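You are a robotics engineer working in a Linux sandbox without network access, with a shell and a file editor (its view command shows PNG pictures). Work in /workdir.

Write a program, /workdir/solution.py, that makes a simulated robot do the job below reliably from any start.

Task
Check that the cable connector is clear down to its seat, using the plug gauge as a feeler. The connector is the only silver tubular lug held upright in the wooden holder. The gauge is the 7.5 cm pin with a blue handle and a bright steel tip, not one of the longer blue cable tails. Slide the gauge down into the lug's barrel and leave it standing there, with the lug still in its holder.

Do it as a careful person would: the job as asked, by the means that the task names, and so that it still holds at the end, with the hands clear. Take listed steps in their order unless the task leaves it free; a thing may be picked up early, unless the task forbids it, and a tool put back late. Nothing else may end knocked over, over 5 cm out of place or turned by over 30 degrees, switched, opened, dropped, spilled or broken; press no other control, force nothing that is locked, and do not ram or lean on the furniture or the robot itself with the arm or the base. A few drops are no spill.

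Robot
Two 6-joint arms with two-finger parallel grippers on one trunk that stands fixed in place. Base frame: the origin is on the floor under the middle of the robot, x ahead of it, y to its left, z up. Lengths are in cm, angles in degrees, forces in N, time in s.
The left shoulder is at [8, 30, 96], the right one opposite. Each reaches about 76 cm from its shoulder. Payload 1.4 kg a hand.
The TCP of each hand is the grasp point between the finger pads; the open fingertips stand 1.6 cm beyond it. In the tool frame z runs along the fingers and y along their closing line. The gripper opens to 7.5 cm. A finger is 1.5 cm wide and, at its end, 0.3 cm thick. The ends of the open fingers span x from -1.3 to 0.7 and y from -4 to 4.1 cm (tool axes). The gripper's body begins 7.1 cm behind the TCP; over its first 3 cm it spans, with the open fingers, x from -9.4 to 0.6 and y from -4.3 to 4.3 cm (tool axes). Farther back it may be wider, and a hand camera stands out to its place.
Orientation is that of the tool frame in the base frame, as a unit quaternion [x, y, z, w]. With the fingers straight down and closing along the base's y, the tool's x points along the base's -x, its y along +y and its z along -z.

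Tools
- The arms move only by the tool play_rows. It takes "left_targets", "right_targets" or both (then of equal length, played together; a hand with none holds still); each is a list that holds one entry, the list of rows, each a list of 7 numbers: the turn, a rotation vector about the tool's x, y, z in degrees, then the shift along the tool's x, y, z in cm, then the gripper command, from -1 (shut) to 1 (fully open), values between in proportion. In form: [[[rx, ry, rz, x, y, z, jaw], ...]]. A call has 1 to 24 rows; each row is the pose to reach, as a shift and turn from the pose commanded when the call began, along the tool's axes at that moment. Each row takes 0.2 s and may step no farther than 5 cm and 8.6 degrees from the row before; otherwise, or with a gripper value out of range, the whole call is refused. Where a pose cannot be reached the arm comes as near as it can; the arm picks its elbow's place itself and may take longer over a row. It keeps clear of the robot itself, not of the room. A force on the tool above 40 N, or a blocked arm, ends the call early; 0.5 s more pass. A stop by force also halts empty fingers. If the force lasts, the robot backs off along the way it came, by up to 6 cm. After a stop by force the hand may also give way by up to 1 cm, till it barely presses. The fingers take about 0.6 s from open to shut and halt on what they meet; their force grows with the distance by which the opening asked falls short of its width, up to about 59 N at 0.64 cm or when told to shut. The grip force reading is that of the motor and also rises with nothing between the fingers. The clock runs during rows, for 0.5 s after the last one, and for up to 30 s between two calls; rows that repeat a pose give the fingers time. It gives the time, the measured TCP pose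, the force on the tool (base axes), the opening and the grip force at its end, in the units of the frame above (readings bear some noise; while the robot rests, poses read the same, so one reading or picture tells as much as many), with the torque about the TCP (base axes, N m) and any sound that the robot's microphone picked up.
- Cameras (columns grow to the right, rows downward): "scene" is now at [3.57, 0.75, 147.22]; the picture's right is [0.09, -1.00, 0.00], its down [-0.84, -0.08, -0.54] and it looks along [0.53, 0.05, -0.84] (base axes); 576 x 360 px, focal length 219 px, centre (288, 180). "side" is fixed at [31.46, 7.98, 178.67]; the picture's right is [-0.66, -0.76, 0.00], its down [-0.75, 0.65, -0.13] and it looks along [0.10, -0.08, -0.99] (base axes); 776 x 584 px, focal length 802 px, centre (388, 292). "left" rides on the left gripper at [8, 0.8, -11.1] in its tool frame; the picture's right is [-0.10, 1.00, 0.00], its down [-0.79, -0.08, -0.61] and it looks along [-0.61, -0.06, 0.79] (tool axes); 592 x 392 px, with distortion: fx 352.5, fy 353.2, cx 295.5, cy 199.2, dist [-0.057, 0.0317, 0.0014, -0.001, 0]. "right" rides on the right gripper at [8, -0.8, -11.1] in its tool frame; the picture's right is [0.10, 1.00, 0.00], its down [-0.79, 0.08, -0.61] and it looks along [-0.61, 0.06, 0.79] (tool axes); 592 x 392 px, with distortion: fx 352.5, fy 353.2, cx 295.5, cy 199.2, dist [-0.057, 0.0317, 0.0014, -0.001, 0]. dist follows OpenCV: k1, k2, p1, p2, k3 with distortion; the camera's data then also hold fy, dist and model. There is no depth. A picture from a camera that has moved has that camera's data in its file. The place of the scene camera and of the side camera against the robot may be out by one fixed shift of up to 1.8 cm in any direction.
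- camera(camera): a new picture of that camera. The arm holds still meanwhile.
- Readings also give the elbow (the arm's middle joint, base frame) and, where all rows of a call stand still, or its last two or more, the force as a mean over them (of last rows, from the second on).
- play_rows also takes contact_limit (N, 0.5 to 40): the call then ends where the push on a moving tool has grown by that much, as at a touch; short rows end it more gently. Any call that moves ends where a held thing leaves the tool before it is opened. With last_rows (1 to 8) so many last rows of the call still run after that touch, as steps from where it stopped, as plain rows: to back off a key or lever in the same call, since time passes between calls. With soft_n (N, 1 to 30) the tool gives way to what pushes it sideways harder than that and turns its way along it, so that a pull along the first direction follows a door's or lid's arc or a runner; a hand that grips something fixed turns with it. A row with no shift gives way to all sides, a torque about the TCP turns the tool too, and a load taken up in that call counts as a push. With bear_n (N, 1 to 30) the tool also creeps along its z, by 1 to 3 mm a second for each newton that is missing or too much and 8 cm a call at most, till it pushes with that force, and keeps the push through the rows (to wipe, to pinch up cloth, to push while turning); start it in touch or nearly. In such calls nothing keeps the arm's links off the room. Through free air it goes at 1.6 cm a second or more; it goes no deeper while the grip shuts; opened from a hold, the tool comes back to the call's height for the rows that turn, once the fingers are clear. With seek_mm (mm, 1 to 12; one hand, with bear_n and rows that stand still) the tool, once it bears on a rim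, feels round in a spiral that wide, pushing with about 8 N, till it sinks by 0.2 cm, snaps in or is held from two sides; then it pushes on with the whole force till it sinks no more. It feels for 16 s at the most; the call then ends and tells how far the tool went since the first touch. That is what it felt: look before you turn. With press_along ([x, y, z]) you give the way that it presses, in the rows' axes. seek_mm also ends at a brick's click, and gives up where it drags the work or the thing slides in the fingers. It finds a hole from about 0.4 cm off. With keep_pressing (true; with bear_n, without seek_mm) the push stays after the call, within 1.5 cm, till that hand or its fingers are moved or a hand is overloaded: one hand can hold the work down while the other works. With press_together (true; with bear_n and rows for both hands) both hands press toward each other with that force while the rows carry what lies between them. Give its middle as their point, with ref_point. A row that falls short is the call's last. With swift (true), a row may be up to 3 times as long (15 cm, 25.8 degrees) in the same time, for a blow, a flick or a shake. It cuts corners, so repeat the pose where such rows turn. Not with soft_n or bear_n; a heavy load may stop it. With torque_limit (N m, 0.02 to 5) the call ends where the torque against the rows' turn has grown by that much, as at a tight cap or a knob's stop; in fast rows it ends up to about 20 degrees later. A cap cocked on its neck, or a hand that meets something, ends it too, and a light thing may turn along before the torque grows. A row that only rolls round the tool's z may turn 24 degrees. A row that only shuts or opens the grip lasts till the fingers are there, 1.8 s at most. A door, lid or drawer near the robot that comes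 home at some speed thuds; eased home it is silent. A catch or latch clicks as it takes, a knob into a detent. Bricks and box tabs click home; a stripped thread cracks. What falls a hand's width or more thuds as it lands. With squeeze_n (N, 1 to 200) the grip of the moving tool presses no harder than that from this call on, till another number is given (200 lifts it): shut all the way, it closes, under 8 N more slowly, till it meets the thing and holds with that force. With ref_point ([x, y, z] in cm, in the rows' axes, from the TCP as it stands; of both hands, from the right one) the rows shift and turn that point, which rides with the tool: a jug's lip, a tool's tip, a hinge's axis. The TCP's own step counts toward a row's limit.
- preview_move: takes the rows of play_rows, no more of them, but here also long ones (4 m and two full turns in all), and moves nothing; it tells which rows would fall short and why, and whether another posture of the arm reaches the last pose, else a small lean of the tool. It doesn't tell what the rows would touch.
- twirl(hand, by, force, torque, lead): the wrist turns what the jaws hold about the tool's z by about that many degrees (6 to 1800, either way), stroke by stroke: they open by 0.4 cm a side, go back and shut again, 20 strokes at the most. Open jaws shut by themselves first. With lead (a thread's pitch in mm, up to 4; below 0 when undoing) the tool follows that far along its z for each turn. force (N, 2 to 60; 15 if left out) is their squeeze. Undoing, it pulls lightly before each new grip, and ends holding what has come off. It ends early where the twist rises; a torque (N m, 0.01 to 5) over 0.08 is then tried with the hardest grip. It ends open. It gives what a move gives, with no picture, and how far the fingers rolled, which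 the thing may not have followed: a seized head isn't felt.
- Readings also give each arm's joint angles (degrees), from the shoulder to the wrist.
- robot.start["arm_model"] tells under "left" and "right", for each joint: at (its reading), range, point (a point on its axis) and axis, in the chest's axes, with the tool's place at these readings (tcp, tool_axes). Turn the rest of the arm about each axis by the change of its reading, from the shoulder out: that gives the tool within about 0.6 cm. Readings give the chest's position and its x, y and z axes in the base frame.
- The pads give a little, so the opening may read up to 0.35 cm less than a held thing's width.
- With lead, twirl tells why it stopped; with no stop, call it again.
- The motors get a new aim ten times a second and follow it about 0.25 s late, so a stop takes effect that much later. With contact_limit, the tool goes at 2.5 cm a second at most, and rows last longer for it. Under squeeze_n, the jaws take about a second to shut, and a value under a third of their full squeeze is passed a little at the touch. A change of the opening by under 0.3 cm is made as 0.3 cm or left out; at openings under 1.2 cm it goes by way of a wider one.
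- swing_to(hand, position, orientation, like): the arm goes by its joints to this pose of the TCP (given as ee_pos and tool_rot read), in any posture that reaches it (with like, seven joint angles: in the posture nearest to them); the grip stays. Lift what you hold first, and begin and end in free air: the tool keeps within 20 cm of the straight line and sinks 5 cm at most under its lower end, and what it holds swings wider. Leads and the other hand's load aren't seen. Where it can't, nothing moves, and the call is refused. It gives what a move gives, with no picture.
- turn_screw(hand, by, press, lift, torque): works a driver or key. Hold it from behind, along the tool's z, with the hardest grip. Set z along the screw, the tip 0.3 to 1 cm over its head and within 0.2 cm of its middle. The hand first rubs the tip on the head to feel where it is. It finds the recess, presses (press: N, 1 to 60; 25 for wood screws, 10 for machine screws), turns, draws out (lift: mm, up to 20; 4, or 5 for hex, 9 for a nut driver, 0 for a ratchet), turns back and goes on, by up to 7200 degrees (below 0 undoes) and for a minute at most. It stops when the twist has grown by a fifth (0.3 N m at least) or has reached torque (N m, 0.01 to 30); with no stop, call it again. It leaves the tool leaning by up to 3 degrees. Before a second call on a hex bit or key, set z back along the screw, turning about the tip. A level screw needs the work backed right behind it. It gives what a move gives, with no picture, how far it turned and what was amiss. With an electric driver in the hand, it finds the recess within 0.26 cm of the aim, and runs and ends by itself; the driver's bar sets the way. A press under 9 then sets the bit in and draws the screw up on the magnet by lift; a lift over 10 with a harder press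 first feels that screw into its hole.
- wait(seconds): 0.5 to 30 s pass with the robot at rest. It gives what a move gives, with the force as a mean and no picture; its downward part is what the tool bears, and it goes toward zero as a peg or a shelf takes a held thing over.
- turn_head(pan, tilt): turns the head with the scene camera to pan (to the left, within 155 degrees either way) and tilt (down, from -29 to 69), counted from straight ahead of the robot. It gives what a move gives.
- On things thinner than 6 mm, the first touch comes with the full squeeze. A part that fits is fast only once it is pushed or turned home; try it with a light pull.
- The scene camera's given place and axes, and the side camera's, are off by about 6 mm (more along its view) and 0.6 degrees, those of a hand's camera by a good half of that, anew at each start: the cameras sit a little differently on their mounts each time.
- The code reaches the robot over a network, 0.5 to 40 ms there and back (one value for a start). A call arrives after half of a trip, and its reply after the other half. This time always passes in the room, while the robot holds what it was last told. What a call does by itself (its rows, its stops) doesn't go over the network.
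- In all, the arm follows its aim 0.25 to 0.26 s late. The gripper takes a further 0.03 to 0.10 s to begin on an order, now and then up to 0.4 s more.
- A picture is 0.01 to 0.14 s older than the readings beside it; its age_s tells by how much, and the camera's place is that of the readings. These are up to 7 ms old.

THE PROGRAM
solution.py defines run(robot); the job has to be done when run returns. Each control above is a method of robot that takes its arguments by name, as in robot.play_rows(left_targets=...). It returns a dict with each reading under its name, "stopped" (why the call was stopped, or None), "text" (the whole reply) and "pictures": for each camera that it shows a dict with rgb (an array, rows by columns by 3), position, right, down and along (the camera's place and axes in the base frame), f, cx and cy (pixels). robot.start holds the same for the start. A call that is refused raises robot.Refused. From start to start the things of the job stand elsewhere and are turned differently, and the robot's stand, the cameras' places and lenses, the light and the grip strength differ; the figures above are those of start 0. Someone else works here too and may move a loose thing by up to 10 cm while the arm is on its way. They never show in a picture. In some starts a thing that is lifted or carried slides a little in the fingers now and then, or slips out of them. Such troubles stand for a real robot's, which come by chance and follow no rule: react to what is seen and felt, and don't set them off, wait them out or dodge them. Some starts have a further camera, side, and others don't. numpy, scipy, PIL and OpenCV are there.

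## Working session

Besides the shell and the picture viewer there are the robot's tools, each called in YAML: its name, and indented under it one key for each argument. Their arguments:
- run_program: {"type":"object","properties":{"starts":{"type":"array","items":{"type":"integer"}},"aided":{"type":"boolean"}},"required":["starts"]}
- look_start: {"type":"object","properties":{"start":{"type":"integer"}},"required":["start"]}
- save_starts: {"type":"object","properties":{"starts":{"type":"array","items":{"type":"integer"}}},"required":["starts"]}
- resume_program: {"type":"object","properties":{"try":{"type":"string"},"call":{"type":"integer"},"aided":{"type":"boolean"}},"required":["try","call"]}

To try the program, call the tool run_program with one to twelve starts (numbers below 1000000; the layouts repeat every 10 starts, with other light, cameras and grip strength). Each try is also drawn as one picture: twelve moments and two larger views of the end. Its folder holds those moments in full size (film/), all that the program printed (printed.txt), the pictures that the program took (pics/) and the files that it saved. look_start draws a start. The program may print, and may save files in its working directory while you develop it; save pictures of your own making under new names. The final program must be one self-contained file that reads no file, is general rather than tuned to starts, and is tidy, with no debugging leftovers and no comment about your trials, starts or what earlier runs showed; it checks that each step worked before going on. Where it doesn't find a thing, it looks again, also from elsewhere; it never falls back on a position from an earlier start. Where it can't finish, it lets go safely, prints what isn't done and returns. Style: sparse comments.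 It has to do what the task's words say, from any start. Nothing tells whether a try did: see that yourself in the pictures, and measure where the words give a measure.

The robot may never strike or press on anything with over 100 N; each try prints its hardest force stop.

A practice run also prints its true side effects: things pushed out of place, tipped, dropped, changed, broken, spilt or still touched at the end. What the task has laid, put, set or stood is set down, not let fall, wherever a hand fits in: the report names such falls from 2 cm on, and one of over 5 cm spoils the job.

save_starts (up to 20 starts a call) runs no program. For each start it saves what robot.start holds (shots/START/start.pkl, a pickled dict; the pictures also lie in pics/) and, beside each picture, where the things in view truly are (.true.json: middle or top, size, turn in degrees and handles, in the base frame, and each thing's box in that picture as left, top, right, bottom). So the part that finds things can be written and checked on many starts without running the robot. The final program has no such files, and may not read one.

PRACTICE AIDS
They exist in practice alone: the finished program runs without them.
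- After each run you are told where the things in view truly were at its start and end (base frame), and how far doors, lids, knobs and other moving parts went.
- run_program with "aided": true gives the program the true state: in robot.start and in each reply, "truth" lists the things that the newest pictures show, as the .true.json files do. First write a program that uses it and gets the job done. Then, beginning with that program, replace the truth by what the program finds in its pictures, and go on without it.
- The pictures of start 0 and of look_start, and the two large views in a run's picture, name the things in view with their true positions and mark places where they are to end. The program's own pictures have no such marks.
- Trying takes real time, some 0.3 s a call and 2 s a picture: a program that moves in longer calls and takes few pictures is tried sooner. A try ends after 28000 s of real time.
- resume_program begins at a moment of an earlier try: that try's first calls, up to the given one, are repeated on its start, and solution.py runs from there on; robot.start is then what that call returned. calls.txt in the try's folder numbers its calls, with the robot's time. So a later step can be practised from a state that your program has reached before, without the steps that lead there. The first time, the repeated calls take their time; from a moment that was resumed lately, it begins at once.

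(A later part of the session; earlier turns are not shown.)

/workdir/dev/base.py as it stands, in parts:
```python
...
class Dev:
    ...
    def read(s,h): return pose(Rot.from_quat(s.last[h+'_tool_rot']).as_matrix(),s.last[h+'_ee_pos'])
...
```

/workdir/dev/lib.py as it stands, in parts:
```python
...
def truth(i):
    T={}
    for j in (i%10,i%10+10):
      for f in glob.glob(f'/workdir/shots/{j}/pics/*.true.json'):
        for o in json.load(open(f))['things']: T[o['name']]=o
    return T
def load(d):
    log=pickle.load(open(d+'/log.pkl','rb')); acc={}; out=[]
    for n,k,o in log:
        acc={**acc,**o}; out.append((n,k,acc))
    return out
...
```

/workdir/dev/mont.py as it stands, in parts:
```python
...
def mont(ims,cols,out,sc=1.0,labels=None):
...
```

```bash
cd /workdir && ls -la . src dev runs && cat src/a_geom.py
```

```text
.:
total 56
drwxr-xr-x  8 agent agent  4096 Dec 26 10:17 .
drwxr-xr-x 22 root  root   4096 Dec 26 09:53 ..
drwxr-xr-x  2 agent agent  4096 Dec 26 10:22 dev
drwxr-xr-x  2 agent agent  4096 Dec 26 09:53 pics
drwxr-xr-x 12 agent agent  4096 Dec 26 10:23 runs
drwxr-xr-x 22 agent agent  4096 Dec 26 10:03 shots
-rw-r--r--  1 agent agent 22881 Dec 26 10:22 solution.py
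drwxr-xr-x  2 agent agent  4096 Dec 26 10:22 src
drwxr-xr-x  3 agent agent  4096 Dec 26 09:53 start0

dev:
total 3140
drwxr-xr-x 2 agent agent    4096 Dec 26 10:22 .
drwxr-xr-x 8 agent agent    4096 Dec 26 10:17 ..
-rw-r--r-- 1 agent agent    4365 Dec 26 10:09 base.py
-rw-r--r-- 1 agent agent    1848 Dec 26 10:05 e1.py
-rw-r--r-- 1 agent agent    2116 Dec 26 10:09 e2.py
-rw-r--r-- 1 agent agent    1302 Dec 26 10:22 e3.py
-rw-r--r-- 1 agent agent     643 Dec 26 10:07 k1.py
-rw-r--r-- 1 agent agent     707 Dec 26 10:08 k2.py
-rw-r--r-- 1 agent agent     631 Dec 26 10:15 k3.py
-rw-r--r-- 1 agent agent     648 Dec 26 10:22 lib.py
-rw-r--r-- 1 agent agent   40559 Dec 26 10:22 m1.png
-rw-r--r-- 1 agent agent 3107151 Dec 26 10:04 m2.png
-rw-r--r-- 1 agent agent     729 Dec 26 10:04 mont.py
-rw-r--r-- 1 agent agent    1426 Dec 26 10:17 o1.py
-rw-r--r-- 1 agent agent    1767 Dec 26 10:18 o2.py
-rw-r--r-- 1 agent agent     833 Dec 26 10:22 t1.py
-rw-r--r-- 1 agent agent     391 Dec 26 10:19 wrap.py

runs:
total 48
drwxr-xr-x 12 agent agent 4096 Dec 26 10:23 .
drwxr-xr-x  8 agent agent 4096 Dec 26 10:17 ..
drwxr-xr-x  4 agent agent 4096 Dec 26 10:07 002_start0
drwxr-xr-x  4 agent agent 4096 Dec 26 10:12 003_start1
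drwxr-xr-x  4 agent agent 4096 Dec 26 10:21 004_start0
drwxr-xr-x  4 agent agent 4096 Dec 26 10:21 004_start3
drwxr-xr-x  4 agent agent 4096 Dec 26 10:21 004_start5
drwxr-xr-x  4 agent agent 4096 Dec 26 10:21 004_start9
drwxr-xr-x  4 agent agent 4096 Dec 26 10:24 005_start23
drwxr-xr-x  4 agent agent 4096 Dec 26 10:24 005_start25
drwxr-xr-x  4 agent agent 4096 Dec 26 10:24 005_start27
drwxr-xr-x  4 agent agent 4096 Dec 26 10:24 005_start29

src:
total 36
drwxr-xr-x 2 agent agent 4096 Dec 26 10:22 .
drwxr-xr-x 8 agent agent 4096 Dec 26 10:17 ..
-rw-r--r-- 1 agent agent 9224 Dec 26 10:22 a_geom.py
-rw-r--r-- 1 agent agent 3478 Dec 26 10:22 b1_scene.py
-rw-r--r-- 1 agent agent 8486 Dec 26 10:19 c_motion.py
import cv2
import numpy as np
from scipy import ndimage
from scipy.sparse.csgraph import dijkstra
from scipy.spatial.transform import Rotation

HANDS = ("left", "right")
UP = np.array([0.0, 0.0, 1.0])
OPEN = 7.5
SAFE = 2.2
CAMERA, CAMERA_SLANT = np.array([8.0, 0.0, -11.1]), 37.7
BENCH_GUESS = 84.0

# The holder's frame lies on the bench under its middle, x toward the lug.
HOLDER = np.array([12.0, 5.0, 3.0])
RIM = np.array([3.0, 0.0, 7.7])
BARREL_RADIUS, BORE_RADIUS, BORE_DEPTH = 0.8, 0.5, 3.0
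GAUGE_LENGTH, PIN_LENGTH, PIN_RADIUS, HANDLE_RADIUS = 7.5, 3.5, 0.3, 0.57


# ---------------------------------------------------------------- geometry

def unit(v):
    return v / np.linalg.norm(v, axis=-1, keepdims=True)


def wrap(degrees):
    return (degrees + 180) % 360 - 180


def heading(degrees):
    return np.array([np.cos(np.radians(degrees)), np.sin(np.radians(degrees)), 0.0])


def bearing(v):
    return np.degrees(np.arctan2(v[1], v[0]))


def turn(vector):
    return Rotation.from_rotvec(vector, degrees=True).as_matrix()


def turn_of(matrix):
    return Rotation.from_matrix(matrix).as_rotvec(degrees=True)


def about(axis, degrees):
    return turn(np.multiply.outer(degrees, np.eye(3)["xyz".index(axis)]))


def pose(rotation=np.eye(3), position=(0, 0, 0)):
    rotation, position = np.asarray(rotation), np.asarray(position, float)
    T = np.zeros(np.broadcast_shapes(rotation.shape[:-2], position.shape[:-1]) + (4, 4))
    T[..., :3, :3], T[..., :3, 3], T[..., 3, 3] = rotation, position, 1
    return T


def place(T, points):
    return np.asarray(points) @ np.swapaxes(T[..., :3, :3], -1, -2) + (
        T[..., None, :3, 3] if T.ndim > 2 else T[:3, 3])


def shifted(T, by):
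    return pose(position=by) @ T


def straight(A, B, count):
    s = np.linspace(0, 1, count + 1)[1:, None]
    return pose(turn(s * turn_of(B[:3, :3] @ A[:3, :3].T)) @ A[:3, :3], (1 - s) * A[:3, 3] + s * B[:3, 3])


def tool_axes(yaw, pitch):
    """Fingers swung from straight down toward the bearing yaw, the camera on the low side."""
    return about("z", yaw) @ about("y", -np.asarray(pitch, float)) @ np.diag([-1.0, 1.0, -1.0])


# ---------------------------------------------------------------- arm model

class Linkage:
    """Closed-form kinematics of one arm, and a cover of spheres for its links."""

    LEVEL = tool_axes(0, 90)
    UPPER_ARM = [(0, 0, z, 4.5) for z in (8, 14, 20, 26)]
    FOREARM = [(2, 0, 4, 5.5), (8, 0, 6, 4), (13, 0, 6, 3.6), (18, 0, 6, 3.6), (24.5, 1.5, 6, 4), (24.5, -1.5, 6, 4)]
    WRIST = [(3.5, 0, 3.5, 3.6), (7.4, 0, 7.5, 4.5)]
    HAND = [(-4.3, 0, z, 3.4) for z in (-11, -14.5, -18)] + [
        (x, y, -8.4, 1.7) for x in (-8.1, -4.3, -0.7) for y in (-3, 0, 3)] + [
        (0.5, 0.3, -13.4, 1), (3, 0.5, -13, 1), (5.5, 0.7, -12.6, 1), (8.7, 0.9, -12, 1.9)]
    FINGER = [(-0.1, 0.2, 1.0, 0.6), (-0.4, 0.3, -0.5, 1.0), (-0.9, 0.5, -2.6, 1.5),
              (-0.9, 1.0, -5.3, 1.9), (-4.0, 1.0, -5.3, 2.0), (-7.8, 1.0, -6.3, 1.7)]

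    def __init__(self, model, chest):
        keep = [0, 1, 3, 4, 5, 6]
        at, axes = np.array(model["at"])[keep], unit(np.array(model["axis"], float)[keep])
        points = np.array(model["point"])[keep] + chest
        T, senses = np.eye(4), []
        for i, angle in enumerate((0, 0, 90, 0, 90, 0)):
            rotation = turn(axes[i] * (angle - at[i]))
            senses.append(np.sign((T[:3, :3] @ axes[i]).sum()))
            step = pose(rotation, points[i] - rotation @ points[i])
            points[i] = place(T, points[i])
            T = T @ step
        centre = np.array([points[4, 0], points[0, 1], points[3, 2]])
        self.base = np.r_[points[0, :2], points[1, 2]]
        self.reach = points[1, 0] - points[0, 0]
        self.upper = points[2, 2] - points[1, 2]
        self.fore = (points[3] - points[2]) * [1, 0, 1]
        self.wrist = centre[0] - points[3, 0]
        self.tcp = place(T, np.array(model["tcp"]) + chest) - centre
        limits = (np.array(model["range"])[keep].T - [0, 0, 90, 0, 90, 0]) * senses
        self.low, self.high = limits.min(0), limits.max(0)

    def frames(self, q):
        a = np.moveaxis(np.asarray(q, float), -1, 0)
        upper = pose(about("z", a[0]), self.base) @ pose(about("y", a[1]), (self.reach, 0, 0))
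        fore = upper @ pose(about("y", a[2]), (0, 0, self.upper))
        wrist = fore @ pose(about("y", a[3]), self.fore)
        tool = wrist @ pose(about("z", a[4]) @ about("x", a[5]), (self.wrist, 0, 0)) @ pose(self.LEVEL, self.tcp)
        return upper, fore, wrist, tool

    def solve(self, T):
        """Joint angles for tool poses, and how far inside their ranges they are (below 0: unreachable)."""
        R = T[..., :3, :3] @ self.LEVEL.T
        w = T[..., :3, 3] - R @ self.tcp - self.base
        yaw = np.degrees(np.arctan2(w[..., 1], w[..., 0]))
        M = about("z", -yaw) @ R
        pitch = np.arctan2(-M[..., 2, 0], M[..., 0, 0])
        r = np.hypot(w[..., 0], w[..., 1]) - self.reach - self.wrist * np.cos(pitch)
        z = w[..., 2] + self.wrist * np.sin(pitch)
        fore = np.linalg.norm(self.fore)
        cosine = (r * r + z * z - self.upper ** 2 - fore ** 2) / (2 * self.upper * fore)
        bend = np.arccos(np.clip(cosine, -1, 1))
        shoulder = np.arctan2(r, z) - np.arctan2(fore * np.sin(bend), self.upper + fore * np.cos(bend))
        elbow = bend - np.arctan2(self.fore[0], self.fore[2])
        q = wrap(np.degrees(np.stack([
            np.radians(yaw), shoulder, elbow, pitch - shoulder - elbow,
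            np.arcsin(np.clip(M[..., 1, 0], -1, 1)), np.arctan2(-M[..., 1, 2], M[..., 1, 1])], -1)))
        margin = np.minimum(q - self.low, self.high - q).min(-1)
        return q, np.minimum(margin, (np.degrees(bend) - 12) / 2)

    def spheres(self, q, opening, extra=()):
        fingers = [(x, side * (y + opening / 2), z, r) for x, y, z, r in self.FINGER for side in (1, -1)]
        parts = [np.array(p, float) for p in (self.UPPER_ARM, self.FOREARM, self.WRIST,
                                              self.HAND + fingers + list(extra))]
        centres = [place(F, p[:, :3]) for F, p in zip(self.frames(q), parts)]
        return np.concatenate(centres, -2), np.concatenate([p[:, 3] for p in parts])


# ---------------------------------------------------------------- pictures

class View:
    def __init__(self, picture):
        rgb = picture["rgb"].astype(np.float32) + 4
        smooth = cv2.GaussianBlur(rgb, (0, 0), 0.8)
        red, green, blue = np.moveaxis(smooth / smooth.sum(-1, keepdims=True), -1, 0)
        self.rgb = np.log(cv2.GaussianBlur(rgb, (0, 0), 0.6))
        self.light = smooth.mean(-1)
        self.warm, self.blue = red - green, blue - np.maximum(red, green)
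        self.red, self.green = red + blue - 2 * green, green - (red + blue) / 2
        axes = np.column_stack([picture["right"], picture["down"], picture["along"]])
        self.pose = pose(Rotation.from_matrix(axes).as_matrix(), picture["position"])
        self.focal = np.array([picture["f"], picture.get("fy", picture["f"])])
        self.centre = np.array([picture["cx"], picture["cy"]])
        self.dist = np.array(picture.get("dist", np.zeros(5)), float)
        self.size = np.array(self.rgb.shape[1::-1])

    def bend(self, n):
        k1, k2, p1, p2, k3 = self.dist
        x, y = n[..., 0], n[..., 1]
        r = np.minimum(x * x + y * y, 1.5)
        return n * (r * (k1 + r * (k2 + r * k3)))[..., None] + np.stack(
            [2 * p1 * x * y + p2 * (r + 2 * x * x), p1 * (r + 2 * y * y) + 2 * p2 * x * y], -1)

    def project(self, points, camera=None):
        camera = self.pose if camera is None else camera
        local = (np.asarray(points) - camera[:3, 3]) @ camera[:3, :3]
        n = local[..., :2] / np.maximum(local[..., 2:], 0.5)
        return (n + self.bend(n)) * self.focal + self.centre

    def rays(self, pixels):
        n = bent = (np.asarray(pixels, float) - self.centre) / self.focal
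        for _ in range(5):
            n = bent - self.bend(n)
        return unit(np.concatenate([n, np.ones_like(n[..., :1])], -1)) @ self.pose[:3, :3].T

    def on_level(self, pixels, z):
        rays = self.rays(pixels)
        return self.pose[:3, 3] + rays * (z - self.pose[2, 3]) / np.minimum(rays[..., 2:], -0.02)

    def shows(self, pixels, border=0):
        return np.all((pixels >= border) & (pixels <= self.size - 1 - border), -1)


def sample(image, pixels):
    flat = np.asarray(pixels, np.float32).reshape(-1, 2)[:, ::-1].T
    layers = [ndimage.map_coordinates(layer, flat, order=1, mode="nearest")
              for layer in np.moveaxis(np.atleast_3d(image), -1, 0)]
    return np.stack(layers, -1).reshape(np.shape(pixels)[:-1] + image.shape[2:])


def blobs(mask, least):
    labels, _ = ndimage.label(mask, np.ones((3, 3)))
    found = [np.column_stack(index[::-1]) for index in ndimage.value_indices(labels, ignore_value=0).values()]
    return sorted((b for b in found if len(b) >= least), key=len, reverse=True)


def footprint(points):
    """Middle, bearing, length and width of the rectangle with the same moments."""
    spread, axes = np.linalg.eigh(np.cov(points[:, :2].T))
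    return points.mean(0), bearing(axes[:, 1]), *np.sqrt(12 * np.abs(spread[::-1]))
```

```bash
cd /workdir && cat src/b1_scene.py src/c_motion.py dev/wrap.py dev/e3.py dev/lib.py dev/mont.py
```

```text
def within_reach(point):
    return 25 < point[0] < 85 and abs(point[1]) < 60


def spot_holder(view, bench):
    found = []
    for level in (0.015, 0.035):
        for blob in blobs(ndimage.binary_opening(view.warm > level), 80):
            points = view.on_level(blob, bench + 1.8)
            middle, yaw, length, width = footprint(points)
            misfit = abs(length - 13.2) / 2.5 + abs(width - 7) / 2.5
            if within_reach(middle) and misfit < 1.6 and np.median(sample(view.warm, blob)) < 0.2:
                (_, _), (a, b), angle = cv2.minAreaRect(points[:, :2].astype(np.float32))
                found.append((misfit, pose(about("z", angle + 90 * (a < b)), (*middle[:2], bench))))
    return min(found, key=lambda f: f[0])[1] if found else None


def spot_handles(view, bench):
    """Blue things on the bench that may be the gauge's handle, the likeliest first."""
    found = []
    for blob in blobs(view.blue > 0.09, 8):
        strength = sample(view.blue, blob)
        core = blob[strength > max(0.09, 0.5 * strength.max())]
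        if len(core) < 6 or strength.max() < 0.12:
            continue
        middle, _, length, width = footprint(view.on_level(core, bench + 0.6))
        if within_reach(middle) and 1.5 < length < 7.5 and width < 2.5:
            found.append((abs(length - (GAUGE_LENGTH - PIN_LENGTH)), middle))
    return [middle for _, middle in sorted(found, key=lambda f: f[0])]


class BenchMap:
    """The bare part of the bench top, and the bearing of its depth direction."""

    def __init__(self, view, bench):
        x, y = np.meshgrid(np.arange(25, 90, 0.5), np.arange(-60, 60, 0.5), indexing="ij")
        self.cells = np.stack([x, y, np.full_like(x, bench)], -1)
        pixels = view.project(self.cells)
        top = (np.abs(sample(view.green, pixels) - 0.044) < 0.036) & (sample(view.warm, pixels) < 0)
        top &= view.shows(pixels)
        if top.sum() < 2000:
            raise Trouble("the bench top is not in view")
        light = sample(view.light, pixels)
        top &= np.abs(np.log(light / np.median(light[top]))) < 0.45
        for speck in blobs(~top, 1):
            top[speck[:, 1], speck[:, 0]] = len(speck) < 25
        self.bare = ndimage.binary_opening(top, iterations=2)
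        edge = x[self.bare.argmax(0), 0][60:180]
        self.yaw = -np.degrees(np.arctan(np.median(edge[60:] - edge[:60]) / 30))

    def spots(self, room_needed, ignoring):
        bare = self.bare.copy()
        beyond_edge = np.cumsum(bare, 0) == 0
        bare |= (np.linalg.norm(self.cells - ignoring, axis=-1) < 5.5) & ~beyond_edge
        room = ndimage.distance_transform_edt(np.pad(bare, 1))[1:-1, 1:-1] / 2
        keep = np.zeros_like(bare)
        keep[::3, ::6] = True
        keep &= room > room_needed
        return self.cells[keep], room[keep]


def spot_crimper(view, bench, yaw):
    """The crimper's frame lies under the red handle of its valve."""
    body = np.zeros(view.warm.shape, np.float32)
    for blob in blobs(ndimage.binary_opening(view.warm > 0.11), 30):
        middle = view.on_level(blob.mean(0), bench + 9)
        body[blob[:, 1], blob[:, 0]] = middle[0] < 105 and abs(middle[1]) < 50
    score = np.where(cv2.blur(body, (41, 41)) > 0.12, view.red, 0)
    if score.max() < 0.25:
        return None
    handle = max(blobs(score > 0.7 * score.max(), 1), key=lambda b: sample(score, b).sum())
    return pose(about("z", yaw), (*view.on_level(handle.mean(0), bench + 9.4)[:2], bench))


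# ---------------------------------------------------------------- motion

class Trouble(Exception):
    """A step did not work out; it may be tried again."""


class Room:
    """What the arms have to keep clear of."""

    CRIMPER = [((-1, -9.5, 0), (18, 28.5, 2.6)), ((3, -8.5, 0), (18, 27, 13)), ((-1, -1, 0), (3, 1, 11.3))]
    LEVER = ((16.6, -7, 14.5), (-8.2, -7, 26.9), 1.6)

    def __init__(self):
        self.bench = BENCH_GUESS
        self.holder = self.crimper = None

    def clearance(self, centres, radii):
        boxes = [(pose(), (-20, -45, 0), (15, 45, 88))]
        rods = [((0, 0, 0), (0, 0, 160), 5)]
        if self.crimper is not None:
            boxes += [(self.crimper, low, high) for low, high in self.CRIMPER]
            rods.append((*place(self.crimper, self.LEVER[:2]), self.LEVER[2]))
        if self.holder is not None:
            boxes.append((self.holder, HOLDER * [-0.5, -0.5, 0], HOLDER * [0.5, 0.5, 1]))
            rods.append((*place(self.holder, [RIM - 5 * UP, RIM - 0.6 * UP]), 0.9))
        gaps = []
        for T, low, high in boxes:
            local = place(np.linalg.inv(T), centres)
            gaps.append(np.linalg.norm(local - np.clip(local, low, high), axis=-1))
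        for a, b, radius in rods:
            along, offset = np.subtract(b, a), centres - a
            s = np.clip(offset @ along / (along @ along), 0, 1)
            gaps.append(np.linalg.norm(offset - s[..., None] * along, axis=-1) - radius)
        return (np.min(gaps, 0) - radii).min(-1)


def sphere_gap(a, b):
    gaps = np.linalg.norm(a[0][..., :, None, :] - b[0][..., None, :, :], axis=-1)
    return (gaps - a[1][:, None] - b[1]).min((-1, -2))


class Arm:
    def __init__(self, robot, name, readings, room):
        self.robot, self.name, self.readings, self.room = robot, name, readings, room
        self.linkage = Linkage(readings["arm_model"][name], np.array(readings["chest position"]))
        self.aim = self.pose
        self.opening = OPEN
        self.load = []
        self.other = None

    @property
    def pose(self):
        rotation = Rotation.from_quat(self.readings[self.name + "_tool_rot"]).as_matrix()
        return pose(rotation, self.readings[self.name + "_ee_pos"])

    @property
    def width(self):
        return self.readings[self.name + "_grip_width"]

    def spheres(self, T, opening=None):
        return self.linkage.spheres(self.linkage.solve(T)[0], self.opening if opening is None else opening, self.load)

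    def rate(self, T, opening=None, headroom=0.0, alone=False):
        """Joint margin and clearance of tool poses; the fingers are to stay headroom over the bench."""
        centres, radii = self.spheres(T, opening)
        n, tips = len(Linkage.UPPER_ARM), radii < 1.6
        over = centres[..., 2] - radii - self.room.bench
        gaps = [self.room.clearance(centres, radii), over[..., ~tips].min(-1),
                sphere_gap((centres[..., :n, :], radii[:n]), (centres[..., 12:, :], radii[12:]))]
        if headroom:
            gaps.append(over.min(-1) - headroom + SAFE)
        if not alone:
            gaps.append(sphere_gap((centres, radii), self.other.spheres(self.other.pose)))
        return self.linkage.solve(T)[1], np.min(gaps, 0)

    def play(self, poses):
        for start in range(0, len(poses), 24):
            part = poses[start:start + 24]
            steps = np.linalg.inv(self.aim) @ part
            jaw = np.full((len(part), 1), 2 * self.opening / OPEN - 1)
            rows = np.hstack([turn_of(steps[:, :3, :3]), steps[:, :3, 3], jaw])
            reply = self.robot.play_rows(**{self.name + "_targets": [rows.tolist()]})
            self.readings.update(reply)
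            self.aim = self.pose if reply["stopped"] else part[-1]
            if reply["stopped"]:
                raise Trouble(f"the {self.name} arm was stopped: {reply['stopped']}")

    @staticmethod
    def rows_between(A, B, pace):
        distance = np.linalg.norm(B[:3, 3] - A[:3, 3])
        angle = np.linalg.norm(turn_of(B[:3, :3] @ A[:3, :3].T))
        return straight(A, B, int(max(distance / pace, angle / min(7.5, 3 * pace)) + 1))

    def line(self, T, pace=1.5):
        self.play(self.rows_between(self.aim, T, pace))

    def grip(self, opening):
        self.opening = opening
        self.play(np.array([self.aim] * 3))

    def nudge(self, T, pace=1.0):
        """Moves the aim by what the measured pose lacks of T, which makes up for sag and friction."""
        now = self.pose
        lead = T[:3, 3] - now[:3, 3]
        lag = np.clip(self.aim[:3, 3] - now[:3, 3], -2, 2)
        twist = np.clip(turn_of(self.aim[:3, :3] @ now[:3, :3].T), -4, 4)
        self.line(pose(turn(twist) @ T[:3, :3], now[:3, 3] + lead + lag), pace)

    def settle(self, T, within=0.15, tries=4):
        for _ in range(tries):
            now = self.pose
            off = np.linalg.norm(T[:3, 3] - now[:3, 3])
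            if off < within and np.linalg.norm(turn_of(T[:3, :3] @ now[:3, :3].T)) < 1:
                return
            self.nudge(T)

    def route(self, goal, headroom):
        """A chain of straight moves through free air, from a lazily checked roadmap."""
        rng = np.random.default_rng(0)
        ends = np.array([self.aim, goal])
        margins, gaps = self.rate(ends, headroom=headroom)
        qa, qb = self.linkage.solve(ends)[0]
        s = rng.uniform(0, 1, (400, 1))
        spread = rng.uniform(0, 1, (400, 1)) * [14, 16, 16, 20, 20, 25]
        vias = self.linkage.frames((1 - s) * qa + s * qb + rng.normal(size=(400, 6)) * spread)[3]
        backed = [shifted(T, d * np.array(way)) for T in ends for d in (3, 7)
                  for way in (UP, -T[:3, 2], (-1, 0, 0), UP - T[:3, 2])]
        nodes = np.concatenate([backed, vias])
        margin, gap = self.rate(nodes, headroom=headroom)
        nodes = np.concatenate([ends, nodes[(margin > 3) & (gap > SAFE + 0.5)][:70]])
        q, p = self.linkage.solve(nodes)[0], nodes[:, :3, 3]
        cost = np.linalg.norm(p[:, None] - p, axis=-1) + np.abs(q[:, None] - q).max(-1) / 4 + 3
        if self.load:
            stray = np.maximum(p[:, 2] - p[:2, 2].max(), 0) + np.maximum(p[:2, 0].min() - p[:, 0], 0)
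            cost += 3 * (stray[:, None] + stray)
        checked = {}

        def free(i, j):
            if (i, j) not in checked:
                path = self.rows_between(nodes[i], nodes[j], 1.2)
                margin, gap = self.rate(path, headroom=headroom)
                near = [k for k in (i, j) if k < 2]
                joints = np.vstack([q[i], self.linkage.solve(path)[0]])
                checked[i, j] = (margin.min() > min([1.5, *margins[near]]) - 0.5
                                 and gap.min() > min([SAFE, *gaps[near]]) - 0.2
                                 and np.abs(np.diff(joints, axis=0)).max() < 15)
            return checked[i, j]

        for _ in range(400):
            total, before = dijkstra(cost, indices=0, return_predecessors=True)
            if np.isinf(total[1]):
                break
            chain = [1]
            while chain[0] != 0:
                chain.insert(0, before[chain[0]])
            blocked = [(i, j) for i, j in zip(chain, chain[1:]) if not free(i, j)]
            if not blocked:
                return nodes[chain]
            for i, j in blocked:
                cost[i, j] = cost[j, i] = 0
        raise Trouble(f"no free way for the {self.name} arm")

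    def travel(self, goal, headroom=4.5):
        chain = self.route(goal, headroom)
        pace = 2.0 if self.load else 3.0
        self.play(np.concatenate([self.rows_between(a, b, pace) for a, b in zip(chain, chain[1:])]))

    def park_pose(self):
        side = 1 if self.name == "left" else -1
        return pose(tool_axes(20 * side, 35), (30, 40 * side, self.room.bench + 18))

    def park(self):
        if np.linalg.norm(self.aim - self.park_pose()) > 0.5:
            self.travel(self.park_pose())

    def look(self):
        return View(self.robot.camera(camera=self.name)["pictures"][self.name])

    def looking_at(self, target, azimuth, dip, distance, off_axis):
        """Tool poses from which the camera sees target along the given bearing and dip."""
        R = tool_axes(azimuth, 90 - CAMERA_SLANT + off_axis - dip)
        sight = (about("z", azimuth) @ about("y", dip))[..., 0]
        return pose(R, target - sight * distance[..., None] - R @ CAMERA)


def grid(*values):
    return [a.ravel().astype(float) for a in np.meshgrid(*values, indexing="ij")]


import pickle, time as _time
np.set_printoptions(precision=2, suppress=True, linewidth=170)
class Rec:
    def __init__(s, r): s.r=r; s.start=r.start; s.Refused=r.Refused; s.log=[('start',{},r.start)]
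    def __getattr__(s, n):
        def f(**k):
            o=getattr(s.r,n)(**k); s.log.append((n,k,o)); return o
        return f
    def save(s): pickle.dump(s.log,open('log.pkl','wb'))
def run(robot):
    robot=Rec(robot)
    try:
        rd=dict(robot.start); room=Room()
        arms={h:Arm(robot,h,rd,room) for h in HANDS}
        arms['left'].other,arms['right'].other=arms['right'],arms['left']
        for a in arms.values():
            a.line(pose(tool_axes(0,10),a.pose[:3,3]+[-5,0,6]),2); a.line(a.park_pose(),3)
        robot.turn_head(pan=0,tilt=55)
        v=View(robot.camera(camera='scene')['pictures']['scene']); M=BenchMap(v,84)
        room.crimper=spot_crimper(v,84,M.yaw); room.holder=spot_holder(v,84); g0=spot_handles(v,84)[0]
        for a in arms.values():
            for target,dip0 in ((g0,55),(room.holder[:3,3]+3*UP,45)):
                rad=bearing(target-a.linkage.base)
                az,dip,dist=grid(rad+np.arange(-45,46,15),(25,35,45,55),(24,27,30))
                T=a.looking_at(target,az,dip,dist,14)
                m,g=a.rate(T,headroom=9)
                sc=np.minimum(m,12)/4+np.minimum(g,5)-abs(dip-dip0)/15-dist/6-abs(az-rad)/60-100*((m<3)|(g<2.5))
                k=sc.argmax(); print(a.name,az[k],dip[k],dist[k],m[k],g[k],sc[k])
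                if sc[k]<-50: continue
                t=_time.process_time(); a.travel(T[k]); print('cpu',_time.process_time()-t,a.pose[:3,3]-T[k,:3,3]); a.look()
            a.park()
    finally: robot.save()
import glob,pickle,sys,json
for f in sorted(glob.glob('/workdir/src/*.py')): exec(compile(open(f).read(),f,'exec'))
sys.path.insert(0,'/workdir/dev'); from mont import mont
np.set_printoptions(precision=2, suppress=True, linewidth=170)
def truth(i):
    T={}
    for j in (i%10,i%10+10):
      for f in glob.glob(f'/workdir/shots/{j}/pics/*.true.json'):
        for o in json.load(open(f))['things']: T[o['name']]=o
    return T
def load(d):
    log=pickle.load(open(d+'/log.pkl','rb')); acc={}; out=[]
    for n,k,o in log:
        acc={**acc,**o}; out.append((n,k,acc))
    return out
def startno(d): return int(d.rstrip('/').split('start')[-1])
import sys,cv2,numpy as np
def mont(ims,cols,out,sc=1.0,labels=None):
    h=max(i.shape[0] for i in ims); w=max(i.shape[1] for i in ims)
    rows=(len(ims)+cols-1)//cols
    M=np.zeros((rows*h,cols*w,3),np.uint8)
    for k,i in enumerate(ims):
        i=i.copy()
        if labels: cv2.putText(i,str(labels[k]),(4,16),cv2.FONT_HERSHEY_SIMPLEX,0.55,(0,255,255),1,cv2.LINE_AA)
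        M[k//cols*h:k//cols*h+i.shape[0],k%cols*w:k%cols*w+i.shape[1]]=i
    if sc!=1: M=cv2.resize(M,None,fx=sc,fy=sc,interpolation=cv2.INTER_AREA if sc<1 else cv2.INTER_CUBIC)
    cv2.imwrite(out,M)
if __name__=='__main__':
    fs=sys.argv[4:]
    mont([cv2.imread(f) for f in fs],int(sys.argv[2]),sys.argv[1],float(sys.argv[3]),[f[-22:] for f in fs])
```

```bash
cd /workdir && ls runs/005_start23 runs/005_start23/pics && python dev/mont.py dev/m1.png 4 0.8 $(ls runs/005_start2*/pics/*_{left,right}.png | grep -v 000_ | sort)
```

```text
runs/005_start23:
calls.txt
film
film.png
log.pkl
pics
printed.txt
solution.py

runs/005_start23/pics:
000_left.json
000_left.png
000_right.json
000_right.png
000_scene.json
000_scene.png
000_side.json
000_side.png
007_scene.json
007_scene.png
009_left.json
009_left.png
012_left.json
012_left.png
016_right.json
016_right.png
018_right.json
018_right.png
```

View /workdir/dev/m1.png

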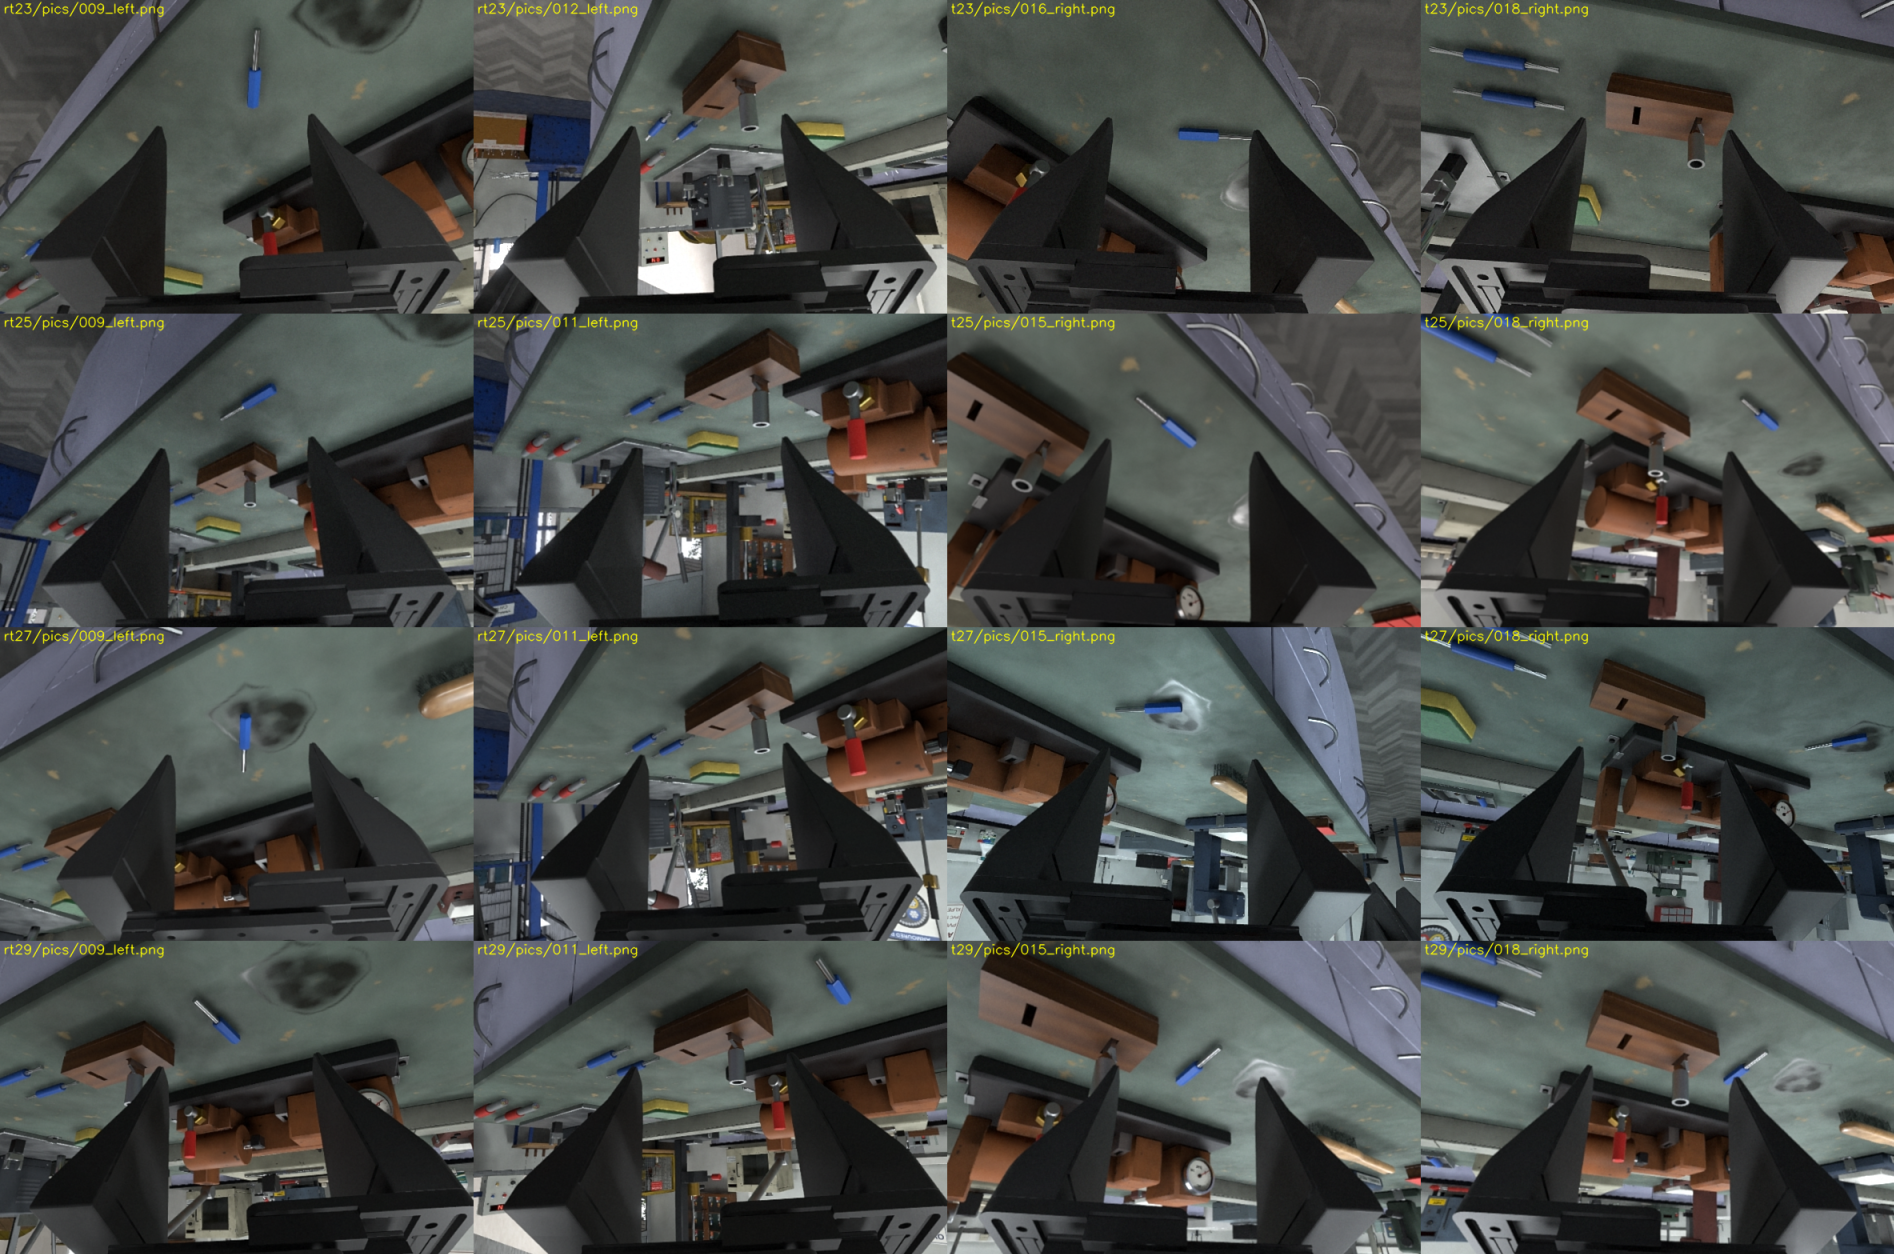

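```bash
cd /workdir && python - <<'E'
exec(open('dev/lib.py').read())
T=truth(3)
for k,o in T.items(): print(k,{a:b for a,b in o.items() if a not in('name','box')})
E
cat > dev/v1.py <<'E'
exec(open('/workdir/dev/lib.py').read())
ims=[]
for d in sorted(glob.glob('/workdir/runs/005*')):
    L=load(d); cams=[(k['camera'],o) for n,k,o in L if n=='camera' and k['camera']!='scene']
    for c,o in (cams[1],cams[3]):
        p=o['pictures'][c]; im=p['rgb'][:260,170:430,::-1]
        ims.append(cv2.resize(im[::-1,::-1],None,fx=1.9,fy=1.9,interpolation=cv2.INTER_CUBIC))
mont(ims,4,'/workdir/dev/m1.png')
E
python dev/v1.py
```

```text
plug gauge {'centre': [45.3, 3.7, 84.5], 'size': [7.5, 1.2, 1.1], 'yaw': 137.0, 'tilt': 0, 'foot_top_z': [84.0, 85.1]}
first lug barrel {'top': [47.0, -26.0, 88.7], 'size': [1.0, 1.0], 'yaw': 180.0}
lug holder {'centre': [47.0, -29.0, 85.5], 'size': [5.0, 12.0, 3.0], 'yaw': -180.0, 'tilt': 0, 'foot_top_z': [84.0, 87.0]}
large aluminium cable lug {'centre': [47.0, -26.0, 88.2], 'size': [2.1, 1.6, 6.9], 'yaw': 180.0, 'tilt': 0, 'foot_top_z': [84.8, 91.7]}
wire brush {'centre': [50.0, 40.0, 86.0], 'size': [26.6, 3.0, 4.0], 'yaw': -90.0, 'tilt': 0, 'foot_top_z': [84.0, 88.0], 'handles': [[50.0, 47.6, 87.3]]}
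stripped tail {'centre': [50.0, -46.0, 84.6], 'size': [12.0, 1.3, 1.2], 'yaw': -90.0, 'tilt': 0, 'foot_top_z': [84.0, 85.2]}
lug crimper release valve {'centre': [59.4, -6.5, 91.4], 'handles': [[59.4, -6.5, 93.2]], 'moves': 'turns', 'axis': [-1.0, 0.0, 0.0], 'pivot': [59.4, -6.5, 88.5], 'now': 90.0, 'shut_open': [0.0, 90.0]}
lug crimper pump lever {'centre': [62.2, -13.5, 105.4], 'handles': [[55.0, -13.5, 109.0]], 'moves': 'turns', 'axis': [0.0, -1.0, 0.0], 'pivot': [76.0, -13.5, 98.5], 'now': -0.0, 'shut_open': [0.0, 32.0]}
sponge {'centre': [72.0, -40.0, 85.6], 'corners': [[68.1, -43.7, 84.3], [76.9, -42.2, 84.3], [75.9, -36.3, 84.3], [67.1, -37.8, 85.7]], 'top_z': 87.2}
lug top drawer {'centre': [56.9, 50.0, 66.3], 'handles': [[36.6, 50.0, 70.6]], 'moves': 'slides', 'axis': [-1.0, 0.0, 0.0], 'now': 0.0, 'shut_open': [0.0, 36.0]}
sleeved joint {'centre': [50.0, -70.0, 85.1], 'size': [24.0, 2.5, 2.3], 'yaw': -90.0, 'tilt': 0, 'foot_top_z': [84.0, 86.3]}
gland top drawer {'centre': [56.9, 0.0, 66.3], 'handles': [[36.6, 0.0, 70.6]], 'moves': 'slides', 'axis': [-1.0, 0.0, 0.0], 'now': 0.0, 'shut_open': [0.0, 36.0]}
lug crimper die {'centre': [68.0, -0.2, 92.1], 'moves': 'slides', 'axis': [0.0, 1.0, 0.0], 'now': 0.0, 'shut_open': [0.0, 4.0]}
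```

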